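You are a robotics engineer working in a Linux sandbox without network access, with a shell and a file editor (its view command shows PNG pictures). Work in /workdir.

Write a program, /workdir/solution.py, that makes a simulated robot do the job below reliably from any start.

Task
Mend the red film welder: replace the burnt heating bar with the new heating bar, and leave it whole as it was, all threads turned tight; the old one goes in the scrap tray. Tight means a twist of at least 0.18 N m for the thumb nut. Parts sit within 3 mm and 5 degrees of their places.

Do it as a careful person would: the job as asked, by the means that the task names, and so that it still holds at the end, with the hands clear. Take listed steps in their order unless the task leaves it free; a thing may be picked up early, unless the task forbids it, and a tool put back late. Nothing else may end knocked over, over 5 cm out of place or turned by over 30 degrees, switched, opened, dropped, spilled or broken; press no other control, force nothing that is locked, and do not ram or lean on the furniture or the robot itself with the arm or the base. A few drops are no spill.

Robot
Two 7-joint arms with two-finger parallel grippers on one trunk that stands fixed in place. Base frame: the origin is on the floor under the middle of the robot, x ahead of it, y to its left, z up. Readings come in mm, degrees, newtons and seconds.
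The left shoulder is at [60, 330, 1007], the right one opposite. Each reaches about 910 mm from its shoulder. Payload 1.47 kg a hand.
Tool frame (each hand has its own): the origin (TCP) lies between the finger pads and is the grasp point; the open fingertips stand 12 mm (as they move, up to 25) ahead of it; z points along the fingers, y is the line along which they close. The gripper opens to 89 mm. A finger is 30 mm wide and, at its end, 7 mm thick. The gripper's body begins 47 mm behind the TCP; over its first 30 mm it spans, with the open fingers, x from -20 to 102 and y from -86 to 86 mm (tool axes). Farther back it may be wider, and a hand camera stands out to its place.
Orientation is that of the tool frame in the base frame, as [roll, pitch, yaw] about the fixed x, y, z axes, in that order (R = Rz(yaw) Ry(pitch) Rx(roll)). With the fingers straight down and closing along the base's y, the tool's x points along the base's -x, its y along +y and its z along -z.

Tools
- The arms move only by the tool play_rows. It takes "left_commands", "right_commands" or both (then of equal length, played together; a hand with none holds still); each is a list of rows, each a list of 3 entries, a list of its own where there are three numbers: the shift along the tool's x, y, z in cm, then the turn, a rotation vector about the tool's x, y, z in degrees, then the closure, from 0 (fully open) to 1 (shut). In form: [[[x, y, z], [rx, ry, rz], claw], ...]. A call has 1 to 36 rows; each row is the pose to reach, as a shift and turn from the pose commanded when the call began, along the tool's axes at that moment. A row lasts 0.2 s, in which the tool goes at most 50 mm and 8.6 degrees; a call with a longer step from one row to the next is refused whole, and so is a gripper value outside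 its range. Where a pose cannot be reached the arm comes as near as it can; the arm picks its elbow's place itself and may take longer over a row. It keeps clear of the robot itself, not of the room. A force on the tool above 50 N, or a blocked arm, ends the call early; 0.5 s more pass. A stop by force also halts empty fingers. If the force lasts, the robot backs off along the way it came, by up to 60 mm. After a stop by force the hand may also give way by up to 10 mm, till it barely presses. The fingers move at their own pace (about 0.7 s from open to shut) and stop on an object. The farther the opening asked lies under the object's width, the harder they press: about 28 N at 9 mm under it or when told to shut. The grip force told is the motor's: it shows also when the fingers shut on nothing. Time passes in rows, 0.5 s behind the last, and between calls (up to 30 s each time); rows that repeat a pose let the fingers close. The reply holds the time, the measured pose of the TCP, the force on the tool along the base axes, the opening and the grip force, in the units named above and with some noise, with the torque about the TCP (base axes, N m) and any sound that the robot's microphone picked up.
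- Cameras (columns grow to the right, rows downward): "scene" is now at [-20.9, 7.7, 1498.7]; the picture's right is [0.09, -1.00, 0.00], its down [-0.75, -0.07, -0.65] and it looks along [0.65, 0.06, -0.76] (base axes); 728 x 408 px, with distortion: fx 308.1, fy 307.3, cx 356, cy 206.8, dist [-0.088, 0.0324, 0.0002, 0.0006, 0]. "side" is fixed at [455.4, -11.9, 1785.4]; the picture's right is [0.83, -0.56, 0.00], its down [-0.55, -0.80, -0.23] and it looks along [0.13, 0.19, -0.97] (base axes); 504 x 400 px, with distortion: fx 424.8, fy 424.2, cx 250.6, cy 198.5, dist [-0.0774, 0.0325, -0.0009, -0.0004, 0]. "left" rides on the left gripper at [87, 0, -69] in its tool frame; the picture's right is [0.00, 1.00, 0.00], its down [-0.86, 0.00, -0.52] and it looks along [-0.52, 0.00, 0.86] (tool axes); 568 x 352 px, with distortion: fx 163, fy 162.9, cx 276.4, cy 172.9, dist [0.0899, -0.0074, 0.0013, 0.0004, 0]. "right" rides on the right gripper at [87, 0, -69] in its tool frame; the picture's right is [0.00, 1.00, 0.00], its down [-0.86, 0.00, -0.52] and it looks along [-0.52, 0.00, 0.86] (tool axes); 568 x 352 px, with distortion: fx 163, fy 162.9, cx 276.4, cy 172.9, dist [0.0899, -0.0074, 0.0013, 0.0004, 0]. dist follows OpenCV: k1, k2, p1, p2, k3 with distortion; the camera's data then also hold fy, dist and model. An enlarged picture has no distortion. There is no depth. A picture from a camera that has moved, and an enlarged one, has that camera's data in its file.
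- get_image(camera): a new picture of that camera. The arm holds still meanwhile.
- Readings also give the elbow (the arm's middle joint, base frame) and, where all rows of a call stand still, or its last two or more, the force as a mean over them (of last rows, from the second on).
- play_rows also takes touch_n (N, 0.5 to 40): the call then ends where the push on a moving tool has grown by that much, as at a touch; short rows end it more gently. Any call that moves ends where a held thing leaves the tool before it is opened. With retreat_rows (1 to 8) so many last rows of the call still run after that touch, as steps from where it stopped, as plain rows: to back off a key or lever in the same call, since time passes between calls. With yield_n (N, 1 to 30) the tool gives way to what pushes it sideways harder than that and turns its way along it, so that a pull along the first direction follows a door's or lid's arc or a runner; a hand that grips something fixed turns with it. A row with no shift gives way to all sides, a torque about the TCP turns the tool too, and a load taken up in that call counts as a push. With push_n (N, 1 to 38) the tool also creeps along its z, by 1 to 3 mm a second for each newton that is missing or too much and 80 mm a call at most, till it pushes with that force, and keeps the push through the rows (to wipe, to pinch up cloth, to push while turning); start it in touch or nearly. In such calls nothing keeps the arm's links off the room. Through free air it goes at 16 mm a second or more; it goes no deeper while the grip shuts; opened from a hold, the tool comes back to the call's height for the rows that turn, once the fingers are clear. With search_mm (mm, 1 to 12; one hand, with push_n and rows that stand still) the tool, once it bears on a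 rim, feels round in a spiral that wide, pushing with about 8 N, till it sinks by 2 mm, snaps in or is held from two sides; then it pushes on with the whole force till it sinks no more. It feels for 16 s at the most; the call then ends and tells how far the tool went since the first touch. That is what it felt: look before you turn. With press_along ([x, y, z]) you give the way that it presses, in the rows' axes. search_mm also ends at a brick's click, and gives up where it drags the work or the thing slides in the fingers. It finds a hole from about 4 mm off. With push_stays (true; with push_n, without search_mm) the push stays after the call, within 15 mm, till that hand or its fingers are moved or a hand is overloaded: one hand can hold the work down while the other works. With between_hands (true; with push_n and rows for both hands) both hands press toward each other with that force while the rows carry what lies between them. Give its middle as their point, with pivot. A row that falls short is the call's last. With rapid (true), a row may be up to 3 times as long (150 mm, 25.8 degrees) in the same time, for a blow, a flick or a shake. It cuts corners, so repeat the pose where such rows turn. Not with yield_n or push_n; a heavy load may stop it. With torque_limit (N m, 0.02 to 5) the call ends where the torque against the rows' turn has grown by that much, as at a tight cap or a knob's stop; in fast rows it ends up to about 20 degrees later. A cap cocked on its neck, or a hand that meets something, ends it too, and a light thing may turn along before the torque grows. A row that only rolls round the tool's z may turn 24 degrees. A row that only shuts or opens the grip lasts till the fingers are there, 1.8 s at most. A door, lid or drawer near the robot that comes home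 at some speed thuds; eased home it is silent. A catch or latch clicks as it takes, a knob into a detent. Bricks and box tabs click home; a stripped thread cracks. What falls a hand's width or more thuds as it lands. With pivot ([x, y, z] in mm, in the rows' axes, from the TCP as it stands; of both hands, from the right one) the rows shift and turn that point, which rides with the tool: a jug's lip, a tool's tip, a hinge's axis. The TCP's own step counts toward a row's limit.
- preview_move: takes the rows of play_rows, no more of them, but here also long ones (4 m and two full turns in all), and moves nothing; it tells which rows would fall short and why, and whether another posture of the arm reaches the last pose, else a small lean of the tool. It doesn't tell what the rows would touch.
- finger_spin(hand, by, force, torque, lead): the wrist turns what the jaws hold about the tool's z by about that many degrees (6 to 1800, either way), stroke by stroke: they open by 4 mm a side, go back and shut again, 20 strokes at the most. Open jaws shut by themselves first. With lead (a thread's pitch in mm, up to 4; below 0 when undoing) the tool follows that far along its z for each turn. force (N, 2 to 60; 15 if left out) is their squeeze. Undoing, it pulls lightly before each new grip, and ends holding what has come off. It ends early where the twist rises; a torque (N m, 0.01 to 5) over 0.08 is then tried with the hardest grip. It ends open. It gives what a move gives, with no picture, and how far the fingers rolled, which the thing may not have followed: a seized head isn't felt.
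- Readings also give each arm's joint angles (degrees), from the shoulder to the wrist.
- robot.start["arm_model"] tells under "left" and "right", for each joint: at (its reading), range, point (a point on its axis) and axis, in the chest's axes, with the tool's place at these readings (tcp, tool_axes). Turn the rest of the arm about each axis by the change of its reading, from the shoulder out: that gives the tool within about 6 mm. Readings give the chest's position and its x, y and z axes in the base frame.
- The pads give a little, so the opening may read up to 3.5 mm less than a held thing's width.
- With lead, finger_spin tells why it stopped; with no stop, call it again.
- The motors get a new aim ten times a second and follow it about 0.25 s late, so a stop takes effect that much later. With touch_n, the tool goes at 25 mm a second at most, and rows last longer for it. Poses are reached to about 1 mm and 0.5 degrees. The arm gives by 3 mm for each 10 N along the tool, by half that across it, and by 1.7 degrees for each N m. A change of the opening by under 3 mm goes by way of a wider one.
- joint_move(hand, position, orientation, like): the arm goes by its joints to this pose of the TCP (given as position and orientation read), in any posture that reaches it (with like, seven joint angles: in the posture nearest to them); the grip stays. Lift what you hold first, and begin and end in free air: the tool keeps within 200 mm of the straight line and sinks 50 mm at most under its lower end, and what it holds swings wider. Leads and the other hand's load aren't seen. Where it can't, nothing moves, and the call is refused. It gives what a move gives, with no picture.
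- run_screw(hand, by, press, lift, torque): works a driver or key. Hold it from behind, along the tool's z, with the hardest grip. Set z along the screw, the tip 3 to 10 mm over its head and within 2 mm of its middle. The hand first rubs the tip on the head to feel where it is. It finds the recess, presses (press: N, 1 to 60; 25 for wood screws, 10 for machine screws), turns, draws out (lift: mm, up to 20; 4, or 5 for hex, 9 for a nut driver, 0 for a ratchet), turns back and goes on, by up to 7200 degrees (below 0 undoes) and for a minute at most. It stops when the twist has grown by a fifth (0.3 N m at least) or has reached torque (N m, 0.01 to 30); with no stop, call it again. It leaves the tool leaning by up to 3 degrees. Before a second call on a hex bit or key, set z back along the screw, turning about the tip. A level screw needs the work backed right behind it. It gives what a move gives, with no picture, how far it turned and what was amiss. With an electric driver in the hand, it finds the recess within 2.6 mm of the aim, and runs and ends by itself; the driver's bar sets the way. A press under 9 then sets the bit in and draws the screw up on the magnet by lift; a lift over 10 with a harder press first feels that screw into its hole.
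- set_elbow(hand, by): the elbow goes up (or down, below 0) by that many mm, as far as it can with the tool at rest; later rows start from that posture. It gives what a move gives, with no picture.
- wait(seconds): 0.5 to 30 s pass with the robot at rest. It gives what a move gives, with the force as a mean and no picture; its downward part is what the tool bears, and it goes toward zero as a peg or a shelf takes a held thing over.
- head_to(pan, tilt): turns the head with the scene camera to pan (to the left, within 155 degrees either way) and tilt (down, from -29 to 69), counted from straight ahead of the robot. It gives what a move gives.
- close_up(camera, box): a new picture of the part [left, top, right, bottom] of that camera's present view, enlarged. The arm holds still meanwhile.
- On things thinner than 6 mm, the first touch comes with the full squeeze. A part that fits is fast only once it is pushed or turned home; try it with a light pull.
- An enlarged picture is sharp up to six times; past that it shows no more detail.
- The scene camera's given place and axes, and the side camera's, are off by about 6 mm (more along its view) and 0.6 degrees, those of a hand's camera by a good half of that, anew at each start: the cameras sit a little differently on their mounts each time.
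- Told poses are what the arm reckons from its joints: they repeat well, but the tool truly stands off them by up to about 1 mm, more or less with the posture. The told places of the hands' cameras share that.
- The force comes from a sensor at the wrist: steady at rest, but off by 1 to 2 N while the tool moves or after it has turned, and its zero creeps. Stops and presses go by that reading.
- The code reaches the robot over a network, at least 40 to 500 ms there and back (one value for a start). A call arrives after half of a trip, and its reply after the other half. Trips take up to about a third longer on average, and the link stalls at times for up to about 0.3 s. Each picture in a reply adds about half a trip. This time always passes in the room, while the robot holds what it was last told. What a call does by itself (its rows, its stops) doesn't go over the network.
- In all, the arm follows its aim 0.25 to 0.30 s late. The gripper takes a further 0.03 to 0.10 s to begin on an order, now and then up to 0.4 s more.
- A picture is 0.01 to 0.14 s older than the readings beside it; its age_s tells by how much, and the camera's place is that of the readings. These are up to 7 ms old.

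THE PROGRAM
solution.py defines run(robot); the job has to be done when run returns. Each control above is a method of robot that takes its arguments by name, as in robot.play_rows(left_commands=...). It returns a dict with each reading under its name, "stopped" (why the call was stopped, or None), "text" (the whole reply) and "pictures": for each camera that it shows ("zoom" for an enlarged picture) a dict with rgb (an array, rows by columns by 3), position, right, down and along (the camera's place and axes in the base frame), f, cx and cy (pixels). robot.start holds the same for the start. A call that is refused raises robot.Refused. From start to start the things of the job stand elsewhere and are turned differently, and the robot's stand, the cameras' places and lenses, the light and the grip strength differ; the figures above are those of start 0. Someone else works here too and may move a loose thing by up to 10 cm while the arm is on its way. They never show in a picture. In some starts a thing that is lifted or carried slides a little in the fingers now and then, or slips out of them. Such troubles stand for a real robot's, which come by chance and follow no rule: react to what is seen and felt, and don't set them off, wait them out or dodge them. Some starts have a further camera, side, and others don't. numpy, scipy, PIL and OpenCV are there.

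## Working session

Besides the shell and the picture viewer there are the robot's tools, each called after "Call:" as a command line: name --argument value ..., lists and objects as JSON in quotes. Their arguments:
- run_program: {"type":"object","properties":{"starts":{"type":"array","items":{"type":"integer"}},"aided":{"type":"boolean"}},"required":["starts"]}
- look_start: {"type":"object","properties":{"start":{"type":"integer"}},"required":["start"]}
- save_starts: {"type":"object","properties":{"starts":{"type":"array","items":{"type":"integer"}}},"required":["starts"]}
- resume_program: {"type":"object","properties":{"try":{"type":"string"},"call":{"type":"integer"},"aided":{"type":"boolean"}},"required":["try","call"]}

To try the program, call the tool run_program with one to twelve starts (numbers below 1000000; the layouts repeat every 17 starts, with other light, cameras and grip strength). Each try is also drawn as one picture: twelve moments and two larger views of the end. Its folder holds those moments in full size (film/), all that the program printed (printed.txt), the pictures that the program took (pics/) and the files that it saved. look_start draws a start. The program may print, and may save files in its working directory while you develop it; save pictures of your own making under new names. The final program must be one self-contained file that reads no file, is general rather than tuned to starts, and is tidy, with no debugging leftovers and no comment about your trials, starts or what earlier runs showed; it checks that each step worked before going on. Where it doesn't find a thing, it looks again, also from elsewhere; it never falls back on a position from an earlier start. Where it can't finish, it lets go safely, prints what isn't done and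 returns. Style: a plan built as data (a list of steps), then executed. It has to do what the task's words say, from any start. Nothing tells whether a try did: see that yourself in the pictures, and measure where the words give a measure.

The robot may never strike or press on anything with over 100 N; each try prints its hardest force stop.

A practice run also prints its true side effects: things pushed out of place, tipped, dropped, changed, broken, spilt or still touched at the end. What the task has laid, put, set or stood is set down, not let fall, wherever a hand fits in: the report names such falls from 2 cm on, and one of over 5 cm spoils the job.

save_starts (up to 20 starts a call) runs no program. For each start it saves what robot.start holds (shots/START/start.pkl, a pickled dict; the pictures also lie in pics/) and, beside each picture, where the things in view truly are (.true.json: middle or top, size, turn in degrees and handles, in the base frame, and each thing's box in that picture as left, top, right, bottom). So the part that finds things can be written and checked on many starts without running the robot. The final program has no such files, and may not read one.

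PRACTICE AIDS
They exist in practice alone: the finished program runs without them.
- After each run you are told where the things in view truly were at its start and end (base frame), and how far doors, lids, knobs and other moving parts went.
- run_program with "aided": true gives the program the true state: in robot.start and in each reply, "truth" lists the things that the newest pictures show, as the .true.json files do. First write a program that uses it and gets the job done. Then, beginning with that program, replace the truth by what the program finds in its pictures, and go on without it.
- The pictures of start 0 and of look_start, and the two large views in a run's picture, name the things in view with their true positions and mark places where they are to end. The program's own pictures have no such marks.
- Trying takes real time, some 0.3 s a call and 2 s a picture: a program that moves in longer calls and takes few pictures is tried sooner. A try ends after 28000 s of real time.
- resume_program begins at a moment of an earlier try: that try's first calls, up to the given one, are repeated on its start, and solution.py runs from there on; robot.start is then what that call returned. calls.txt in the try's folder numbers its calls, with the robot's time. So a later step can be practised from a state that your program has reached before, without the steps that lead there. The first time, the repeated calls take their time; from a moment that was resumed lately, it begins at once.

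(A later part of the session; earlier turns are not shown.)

Call:
run_program --starts '[121,123,124,125,126,127,128,129,130,131,132,133]' --aided false

```text
start 121: the program ran to its end; ended at 1006 s after 419 calls; force stops 0; side effects: none; picture: runs/037_start121/film.png
truly, at the start (base frame, mm): red film welder middle [741.0, 171.0, 785.0], turned -76.0 degrees; new heating bar middle [705.0, -103.0, 754.0], turned -92.0 degrees; bar cover middle [748.0, 142.0, 796.0], turned -76.0 degrees; thumb nut middle [726.0, 235.0, 807.0], turned -76.0 degrees; thumb nut middle [770.0, 50.0, 807.0], turned -76.0 degrees; burnt heating bar middle [748.0, 142.0, 788.0], turned -76.0 degrees; scrap tray top [586.0, 445.0, 744.0], turned -92.0 degrees; film welder arm middle [697.0, 354.0, 962.0], turned to 112.0 degrees (shut 0.0, open 112.0); scrap tray middle [586.0, 445.0, 752.0], turned -92.0 degrees
truly, at the end (base frame, mm): red film welder middle [741.0, 170.0, 785.0], turned -76.0 degrees; new heating bar middle [748.0, 140.0, 788.0], turned -77.0 degrees; bar cover middle [748.0, 141.0, 796.0], turned -76.0 degrees; thumb nut middle [726.0, 233.0, 807.0], turned -46.0 degrees; thumb nut middle [770.0, 48.0, 807.0], turned -41.0 degrees; burnt heating bar middle [584.0, 446.0, 748.0], turned 88.0 degrees; scrap tray top [586.0, 445.0, 744.0], turned -92.0 degrees; scrap tray middle [586.0, 445.0, 752.0], turned -92.0 degrees; film welder arm middle [697.0, 353.0, 962.0], turned to 112.0 degrees (shut 0.0, open 112.0)
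truly, parts that move: film welder arm turns from 0 (shut) to 112 (open) degrees: 112 at the start, 112 to 112 on the way, 112 at the end
The welder is mended.

start 123: the program ran to its end; ended at 841 s after 411 calls; force stops 0; side effects: none; picture: runs/037_start123/film.png
truly, at the start (base frame, mm): red film welder middle [701.0, -124.0, 785.0], turned -76.0 degrees; new heating bar middle [812.0, -356.0, 754.0], turned -89.0 degrees; bar cover middle [709.0, -153.0, 796.0], turned -76.0 degrees; thumb nut middle [685.0, -61.0, 807.0], turned -76.0 degrees; thumb nut middle [732.0, -245.0, 807.0], turned -76.0 degrees; burnt heating bar middle [709.0, -153.0, 788.0], turned -76.0 degrees; scrap tray top [666.0, 186.0, 744.0], turned -89.0 degrees; film welder arm middle [655.0, 58.0, 962.0], turned to 112.0 degrees (shut 0.0, open 112.0); scrap tray middle [666.0, 186.0, 752.0], turned -89.0 degrees
truly, at the end (base frame, mm): red film welder middle [701.0, -124.0, 785.0], turned -76.0 degrees; new heating bar middle [709.0, -153.0, 788.0], turned -76.0 degrees; bar cover middle [708.0, -153.0, 796.0], turned -76.0 degrees; thumb nut middle [685.0, -61.0, 807.0], turned 132.0 degrees; thumb nut middle [731.0, -246.0, 807.0], turned 9.0 degrees; burnt heating bar middle [665.0, 187.0, 748.0], turned -90.0 degrees; scrap tray top [666.0, 186.0, 744.0], turned -89.0 degrees
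truly, parts that move: film welder arm turns from 0 (shut) to 112 (open) degrees: 112 at the start, 111.9 to 112 on the way, 112 at the end
The welder is mended.

start 124: the program ran to its end; ended at 820 s after 394 calls; force stops 0; side effects: none; picture: runs/037_start124/film.png
truly, at the start (base frame, mm): red film welder middle [720.0, 140.0, 785.0], turned -109.0 degrees; new heating bar middle [709.0, -202.0, 754.0], turned -91.0 degrees; bar cover middle [710.0, 111.0, 796.0], turned -109.0 degrees; thumb nut middle [741.0, 201.0, 807.0], turned -109.0 degrees; thumb nut middle [679.0, 22.0, 807.0], turned -109.0 degrees; burnt heating bar middle [710.0, 111.0, 788.0], turned -109.0 degrees; scrap tray top [587.0, 346.0, 744.0], turned -91.0 degrees; scrap tray middle [587.0, 346.0, 752.0], turned -91.0 degrees; film welder arm middle [782.0, 317.0, 962.0], turned to 112.0 degrees (shut 0.0, open 112.0)
truly, at the end (base frame, mm): red film welder middle [719.0, 140.0, 785.0], turned -110.0 degrees; new heating bar middle [708.0, 112.0, 788.0], turned -110.0 degrees; bar cover middle [709.0, 111.0, 796.0], turned -109.0 degrees; thumb nut middle [741.0, 201.0, 807.0], turned -52.0 degrees; thumb nut middle [677.0, 22.0, 807.0], turned -141.0 degrees; burnt heating bar middle [584.0, 346.0, 748.0], turned -92.0 degrees; scrap tray top [587.0, 346.0, 744.0], turned -91.0 degrees; scrap tray middle [587.0, 346.0, 752.0], turned -91.0 degrees
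truly, parts that move: film welder arm turns from 0 (shut) to 112 (open) degrees: 112 at the start, 112 to 112 on the way, 112 at the end
fit the bar cover: the bar cover slipped out of the fingers
The welder is mended.

start 125: the program ran to its end; ended at 842 s after 382 calls; force stops 0; side effects: none; picture: runs/037_start125/film.png
truly, at the start (base frame, mm): red film welder middle [720.0, 234.0, 785.0], turned -102.0 degrees; new heating bar middle [727.0, -174.0, 754.0], turned -91.0 degrees; bar cover middle [713.0, 205.0, 796.0], turned -102.0 degrees; thumb nut middle [734.0, 298.0, 807.0], turned -102.0 degrees; thumb nut middle [693.0, 112.0, 807.0], turned -102.0 degrees; burnt heating bar middle [713.0, 205.0, 788.0], turned -102.0 degrees; scrap tray top [598.0, 372.0, 744.0], turned -91.0 degrees; scrap tray middle [598.0, 372.0, 752.0], turned -91.0 degrees; film welder arm middle [760.0, 417.0, 962.0], turned to 112.0 degrees (shut 0.0, open 112.0)
truly, at the end (base frame, mm): red film welder middle [717.0, 234.0, 785.0], turned -104.0 degrees; new heating bar middle [711.0, 205.0, 788.0], turned -104.0 degrees; bar cover middle [711.0, 204.0, 796.0], turned -104.0 degrees; thumb nut middle [733.0, 297.0, 807.0], turned -45.0 degrees; thumb nut middle [688.0, 113.0, 807.0], turned -14.0 degrees; burnt heating bar middle [595.0, 371.0, 748.0], turned -91.0 degrees; scrap tray top [598.0, 372.0, 744.0], turned -91.0 degrees; scrap tray middle [598.0, 372.0, 752.0], turned -91.0 degrees
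truly, parts that move: film welder arm turns from 0 (shut) to 112 (open) degrees: 112 at the start, 112 to 112 on the way, 112 at the end
The welder is mended.

start 126: the program ran to its end; ended at 970 s after 426 calls; force stops 0; side effects: none; picture: runs/037_start126/film.png
truly, at the start (base frame, mm): red film welder middle [720.0, 126.0, 785.0], turned -89.0 degrees; new heating bar middle [724.0, -229.0, 754.0], turned -90.0 degrees; bar cover middle [720.0, 96.0, 796.0], turned -89.0 degrees; thumb nut middle [719.0, 191.0, 807.0], turned -89.0 degrees; thumb nut middle [722.0, 1.0, 807.0], turned -89.0 degrees; burnt heating bar middle [720.0, 96.0, 788.0], turned -89.0 degrees; scrap tray top [585.0, 315.0, 744.0], turned -90.0 degrees; film welder arm middle [717.0, 314.0, 962.0], turned to 112.0 degrees (shut 0.0, open 112.0); scrap tray middle [585.0, 315.0, 752.0], turned -90.0 degrees; welder repair board middle [692.0, 55.0, 740.0], turned -90.0 degrees
truly, at the end (base frame, mm): red film welder middle [718.0, 126.0, 785.0], turned -89.0 degrees; new heating bar middle [718.0, 96.0, 788.0], turned -89.0 degrees; bar cover middle [718.0, 95.0, 796.0], turned -90.0 degrees; thumb nut middle [718.0, 191.0, 807.0], turned -60.0 degrees; thumb nut middle [719.0, 1.0, 807.0], turned 0.0 degrees; burnt heating bar middle [582.0, 316.0, 748.0], turned -90.0 degrees; scrap tray top [585.0, 315.0, 744.0], turned -90.0 degrees
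truly, parts that move: film welder arm turns from 0 (shut) to 112 (open) degrees: 112 at the start, 112 to 112 on the way, 112 at the end
The welder is mended.

start 127: the program ran to its end; ended at 890 s after 362 calls; force stops 0; side effects: none; picture: runs/037_start127/film.png
truly, at the start (base frame, mm): red film welder middle [721.0, 182.0, 785.0], turned -94.0 degrees; new heating bar middle [719.0, -177.0, 754.0], turned -88.0 degrees; bar cover middle [718.0, 152.0, 796.0], turned -94.0 degrees; thumb nut middle [726.0, 246.0, 807.0], turned -94.0 degrees; thumb nut middle [711.0, 57.0, 807.0], turned -94.0 degrees; burnt heating bar middle [718.0, 152.0, 788.0], turned -94.0 degrees; scrap tray top [567.0, 363.0, 744.0], turned -88.0 degrees; scrap tray middle [567.0, 363.0, 752.0], turned -88.0 degrees; film welder arm middle [735.0, 369.0, 962.0], turned to 112.0 degrees (shut 0.0, open 112.0); welder repair board middle [680.0, 107.0, 740.0], turned -88.0 degrees
truly, at the end (base frame, mm): red film welder middle [721.0, 182.0, 785.0], turned -95.0 degrees; new heating bar middle [719.0, 151.0, 788.0], turned -94.0 degrees; bar cover middle [719.0, 151.0, 796.0], turned -95.0 degrees; thumb nut middle [726.0, 246.0, 807.0], turned -66.0 degrees; thumb nut middle [711.0, 57.0, 807.0], turned -5.0 degrees; burnt heating bar middle [565.0, 363.0, 748.0], turned 91.0 degrees; scrap tray top [567.0, 363.0, 744.0], turned -88.0 degrees; scrap tray middle [567.0, 363.0, 752.0], turned -88.0 degrees
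truly, parts that move: film welder arm turns from 0 (shut) to 112 (open) degrees: 112 at the start, 112 to 112 on the way, 112 at the end
The welder is mended.

start 128: the program ran to its end; ended at 748 s after 365 calls; force stops 0; side effects: none; picture: runs/037_start128/film.png
truly, at the start (base frame, mm): red film welder middle [467.0, -360.0, 785.0], turned -136.0 degrees; new heating bar middle [409.0, -613.0, 754.0], turned -133.0 degrees; bar cover middle [445.0, -381.0, 796.0], turned -136.0 degrees; thumb nut middle [514.0, -315.0, 807.0], turned -136.0 degrees; thumb nut middle [377.0, -446.0, 807.0], turned -136.0 degrees; burnt heating bar middle [445.0, -381.0, 788.0], turned -136.0 degrees; scrap tray top [706.0, -370.0, 744.0], turned 48.0 degrees; film welder arm middle [603.0, -230.0, 962.0], turned to 112.0 degrees (shut 0.0, open 112.0); welder repair board middle [579.0, -383.0, 740.0], turned -133.0 degrees; scrap tray middle [706.0, -370.0, 752.0], turned 48.0 degrees
truly, at the end (base frame, mm): red film welder middle [467.0, -359.0, 785.0], turned -136.0 degrees; new heating bar middle [445.0, -380.0, 788.0], turned -136.0 degrees; bar cover middle [446.0, -379.0, 796.0], turned -136.0 degrees; thumb nut middle [514.0, -314.0, 807.0], turned -48.0 degrees; thumb nut middle [377.0, -445.0, 807.0], turned -47.0 degrees; burnt heating bar middle [704.0, -368.0, 748.0], turned -132.0 degrees; scrap tray top [706.0, -370.0, 744.0], turned 48.0 degrees; film welder arm middle [603.0, -229.0, 962.0], turned to 112.0 degrees (shut 0.0, open 112.0); welder repair board middle [580.0, -383.0, 740.0], turned -133.0 degrees
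truly, parts that move: film welder arm turns from 0 (shut) to 112 (open) degrees: 112 at the start, 112 to 112 on the way, 112 at the end
The welder is mended.

start 129: the program ran to its end; ended at 1159 s after 494 calls; force stops 0; side effects: none; picture: runs/037_start129/film.png
truly, at the start (base frame, mm): red film welder middle [723.0, 130.0, 785.0], turned -72.0 degrees; new heating bar middle [691.0, -252.0, 754.0], turned -92.0 degrees; bar cover middle [732.0, 101.0, 796.0], turned -72.0 degrees; thumb nut middle [703.0, 191.0, 807.0], turned -72.0 degrees; thumb nut middle [761.0, 10.0, 807.0], turned -72.0 degrees; burnt heating bar middle [732.0, 101.0, 788.0], turned -72.0 degrees; scrap tray top [573.0, 297.0, 744.0], turned -92.0 degrees; film welder arm middle [666.0, 308.0, 962.0], turned to 112.0 degrees (shut 0.0, open 112.0); scrap tray middle [573.0, 297.0, 752.0], turned -92.0 degrees; welder repair board middle [670.0, 33.0, 740.0], turned -92.0 degrees
truly, at the end (base frame, mm): red film welder middle [722.0, 130.0, 785.0], turned -72.0 degrees; new heating bar middle [732.0, 101.0, 788.0], turned -72.0 degrees; bar cover middle [731.0, 102.0, 796.0], turned -73.0 degrees; thumb nut middle [703.0, 192.0, 807.0], turned 1.0 degrees; thumb nut middle [760.0, 11.0, 807.0], turned -14.0 degrees; burnt heating bar middle [571.0, 297.0, 748.0], turned -93.0 degrees; scrap tray top [573.0, 297.0, 744.0], turned -92.0 degrees; film welder arm middle [665.0, 309.0, 962.0], turned to 112.0 degrees (shut 0.0, open 112.0)
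truly, parts that move: film welder arm turns from 0 (shut) to 112 (open) degrees: 112 at the start, 112 to 112 on the way, 112 at the end
The welder is mended.

start 130: the program ran to its end; ended at 963 s after 389 calls; force stops 0; side effects: none; picture: runs/037_start130/film.png
truly, at the start (base frame, mm): red film welder middle [735.0, 152.0, 785.0], turned -93.0 degrees; new heating bar middle [731.0, -149.0, 754.0], turned -89.0 degrees; bar cover middle [733.0, 122.0, 796.0], turned -93.0 degrees; thumb nut middle [738.0, 217.0, 807.0], turned -93.0 degrees; thumb nut middle [729.0, 27.0, 807.0], turned -93.0 degrees; burnt heating bar middle [733.0, 122.0, 788.0], turned -93.0 degrees; scrap tray top [620.0, 263.0, 744.0], turned 94.0 degrees; film welder arm middle [745.0, 339.0, 962.0], turned to 112.0 degrees (shut 0.0, open 112.0); scrap tray middle [620.0, 263.0, 752.0], turned 94.0 degrees
truly, at the end (base frame, mm): red film welder middle [735.0, 151.0, 785.0], turned -93.0 degrees; new heating bar middle [734.0, 122.0, 788.0], turned -93.0 degrees; bar cover middle [734.0, 121.0, 796.0], turned -93.0 degrees; thumb nut middle [739.0, 216.0, 807.0], turned -62.0 degrees; thumb nut middle [729.0, 27.0, 807.0], turned 88.0 degrees; burnt heating bar middle [617.0, 264.0, 748.0], turned -87.0 degrees; scrap tray top [620.0, 263.0, 744.0], turned 94.0 degrees
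truly, parts that move: film welder arm turns from 0 (shut) to 112 (open) degrees: 112 at the start, 112 to 112 on the way, 112 at the end
The welder is mended.

start 131: the program ran to its end; ended at 753 s after 368 calls; force stops 0; side effects: none; picture: runs/037_start131/film.png
truly, at the start (base frame, mm): red film welder middle [681.0, 67.0, 785.0], turned -87.0 degrees; new heating bar middle [701.0, -273.0, 754.0], turned -92.0 degrees; bar cover middle [682.0, 37.0, 796.0], turned -87.0 degrees; thumb nut middle [677.0, 132.0, 807.0], turned -87.0 degrees; thumb nut middle [688.0, -57.0, 807.0], turned -87.0 degrees; burnt heating bar middle [682.0, 37.0, 788.0], turned -87.0 degrees; scrap tray top [582.0, 275.0, 744.0], turned -92.0 degrees; film welder arm middle [670.0, 255.0, 962.0], turned to 112.0 degrees (shut 0.0, open 112.0); scrap tray middle [582.0, 275.0, 752.0], turned -92.0 degrees; welder repair board middle [679.0, 12.0, 740.0], turned -92.0 degrees
truly, at the end (base frame, mm): red film welder middle [681.0, 68.0, 785.0], turned -87.0 degrees; new heating bar middle [682.0, 38.0, 788.0], turned -87.0 degrees; bar cover middle [682.0, 38.0, 796.0], turned -87.0 degrees; thumb nut middle [677.0, 133.0, 807.0], turned -57.0 degrees; thumb nut middle [687.0, -57.0, 807.0], turned 0.0 degrees; burnt heating bar middle [580.0, 278.0, 748.0], turned -92.0 degrees; scrap tray top [582.0, 275.0, 744.0], turned -92.0 degrees; film welder arm middle [670.0, 255.0, 962.0], turned to 112.0 degrees (shut 0.0, open 112.0)
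truly, parts that move: film welder arm turns from 0 (shut) to 112 (open) degrees: 112 at the start, 112 to 112 on the way, 112 at the end
The welder is mended.

start 132: the program ran to its end; ended at 795 s after 360 calls; force stops 0; side effects: none; picture: runs/037_start132/film.png
truly, at the start (base frame, mm): red film welder middle [736.0, 215.0, 785.0], turned -96.0 degrees; new heating bar middle [723.0, -97.0, 754.0], turned -90.0 degrees; bar cover middle [733.0, 185.0, 796.0], turned -96.0 degrees; thumb nut middle [744.0, 280.0, 807.0], turned -96.0 degrees; thumb nut middle [723.0, 91.0, 807.0], turned -96.0 degrees; burnt heating bar middle [733.0, 185.0, 788.0], turned -96.0 degrees; scrap tray top [587.0, 447.0, 744.0], turned -90.0 degrees; scrap tray middle [587.0, 447.0, 752.0], turned -90.0 degrees; film welder arm middle [757.0, 402.0, 962.0], turned to 112.0 degrees (shut 0.0, open 112.0); welder repair board middle [693.0, 188.0, 740.0], turned -90.0 degrees
truly, at the end (base frame, mm): red film welder middle [736.0, 215.0, 785.0], turned -97.0 degrees; new heating bar middle [733.0, 186.0, 788.0], turned -97.0 degrees; bar cover middle [733.0, 185.0, 796.0], turned -97.0 degrees; thumb nut middle [744.0, 280.0, 807.0], turned -9.0 degrees; thumb nut middle [722.0, 91.0, 807.0], turned -7.0 degrees; burnt heating bar middle [586.0, 446.0, 748.0], turned 90.0 degrees; scrap tray top [587.0, 448.0, 744.0], turned -90.0 degrees; scrap tray middle [587.0, 448.0, 752.0], turned -90.0 degrees
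truly, parts that move: film welder arm turns from 0 (shut) to 112 (open) degrees: 112 at the start, 112 to 112 on the way, 112 at the end
The welder is mended.

start 133: the program ran to its end; ended at 911 s after 380 calls; force stops 0; side effects: none; picture: runs/037_start133/film.png
truly, at the start (base frame, mm): red film welder middle [606.0, -76.0, 785.0], turned -97.0 degrees; new heating bar middle [721.0, -317.0, 754.0], turned -89.0 degrees; bar cover middle [603.0, -105.0, 796.0], turned -97.0 degrees; thumb nut middle [614.0, -11.0, 807.0], turned -97.0 degrees; thumb nut middle [591.0, -200.0, 807.0], turned -97.0 degrees; burnt heating bar middle [603.0, -105.0, 788.0], turned -97.0 degrees; scrap tray top [579.0, 226.0, 744.0], turned -89.0 degrees; film welder arm middle [629.0, 111.0, 962.0], turned to 112.0 degrees (shut 0.0, open 112.0); scrap tray middle [579.0, 226.0, 752.0], turned -89.0 degrees; welder repair board middle [687.0, -33.0, 740.0], turned -89.0 degrees
truly, at the end (base frame, mm): red film welder middle [606.0, -75.0, 785.0], turned -97.0 degrees; new heating bar middle [603.0, -104.0, 788.0], turned -97.0 degrees; bar cover middle [602.0, -105.0, 796.0], turned -97.0 degrees; thumb nut middle [614.0, -11.0, 807.0], turned -7.0 degrees; thumb nut middle [590.0, -199.0, 807.0], turned -8.0 degrees; burnt heating bar middle [576.0, 229.0, 748.0], turned -89.0 degrees; scrap tray top [579.0, 226.0, 744.0], turned -89.0 degrees
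truly, parts that move: film welder arm turns from 0 (shut) to 112 (open) degrees: 112 at the start, 112 to 112 on the way, 112 at the end
The welder is mended.
```

View /workdir/runs/037_start123/film.png

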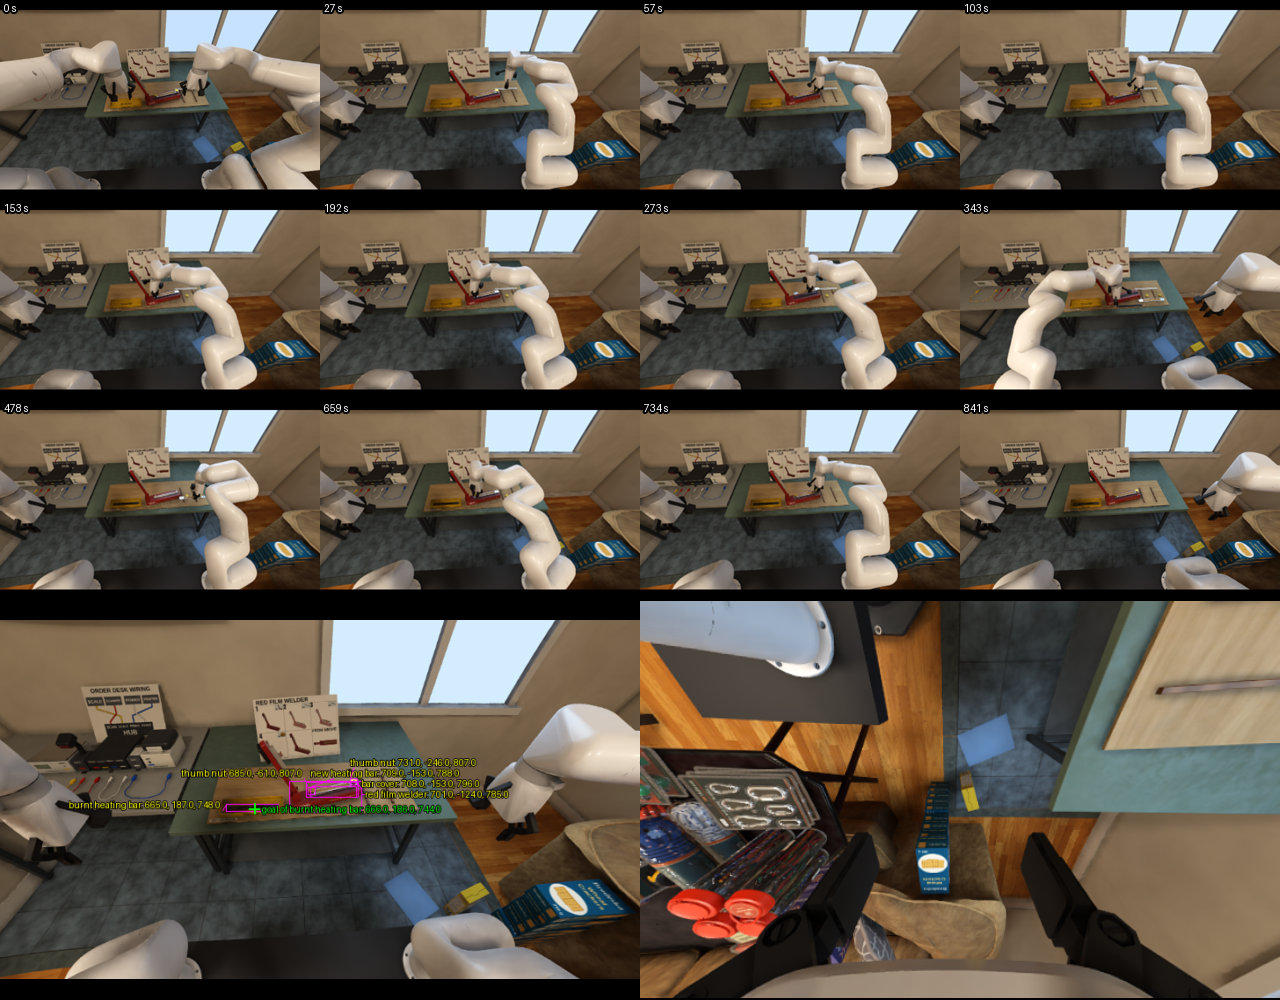

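View /workdir/runs/037_start125/film.png

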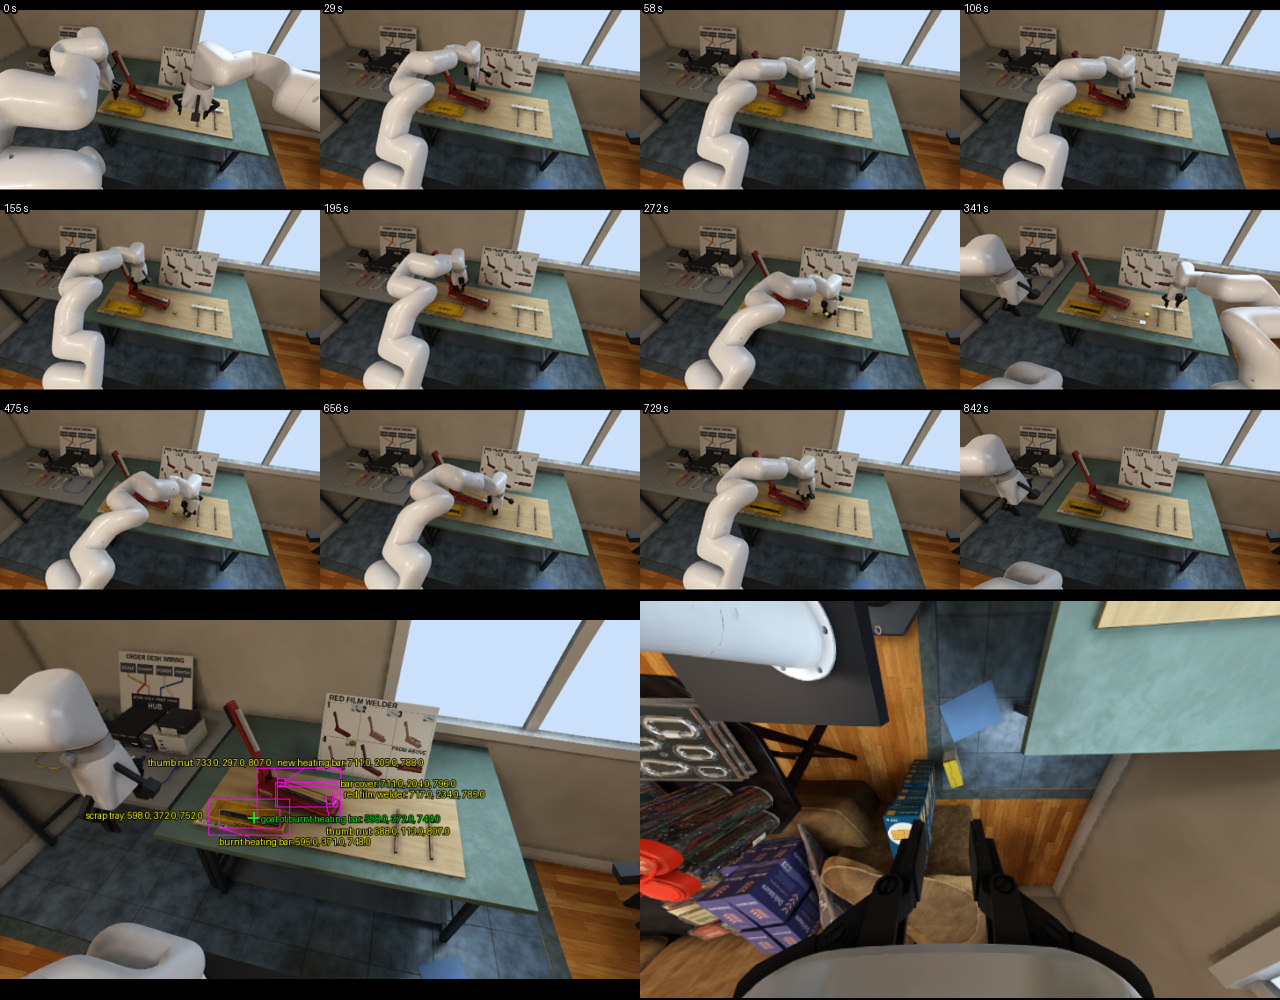

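```bash
cd /workdir; cat runs/037*/printed.txt | sort | uniq -c; cmp solution.py runs/037_start133/solution.py && echo "same file as tried"; ls runs/037_start123/pics | tail -8
```

```text
     12 The welder is mended.
      1 fit the bar cover: the bar cover slipped out of the fingers
same file as tried
452_zoom.json
452_zoom.png
456_zoom.json
456_zoom.png
458_zoom.json
458_zoom.png
460_zoom.json
460_zoom.png
```

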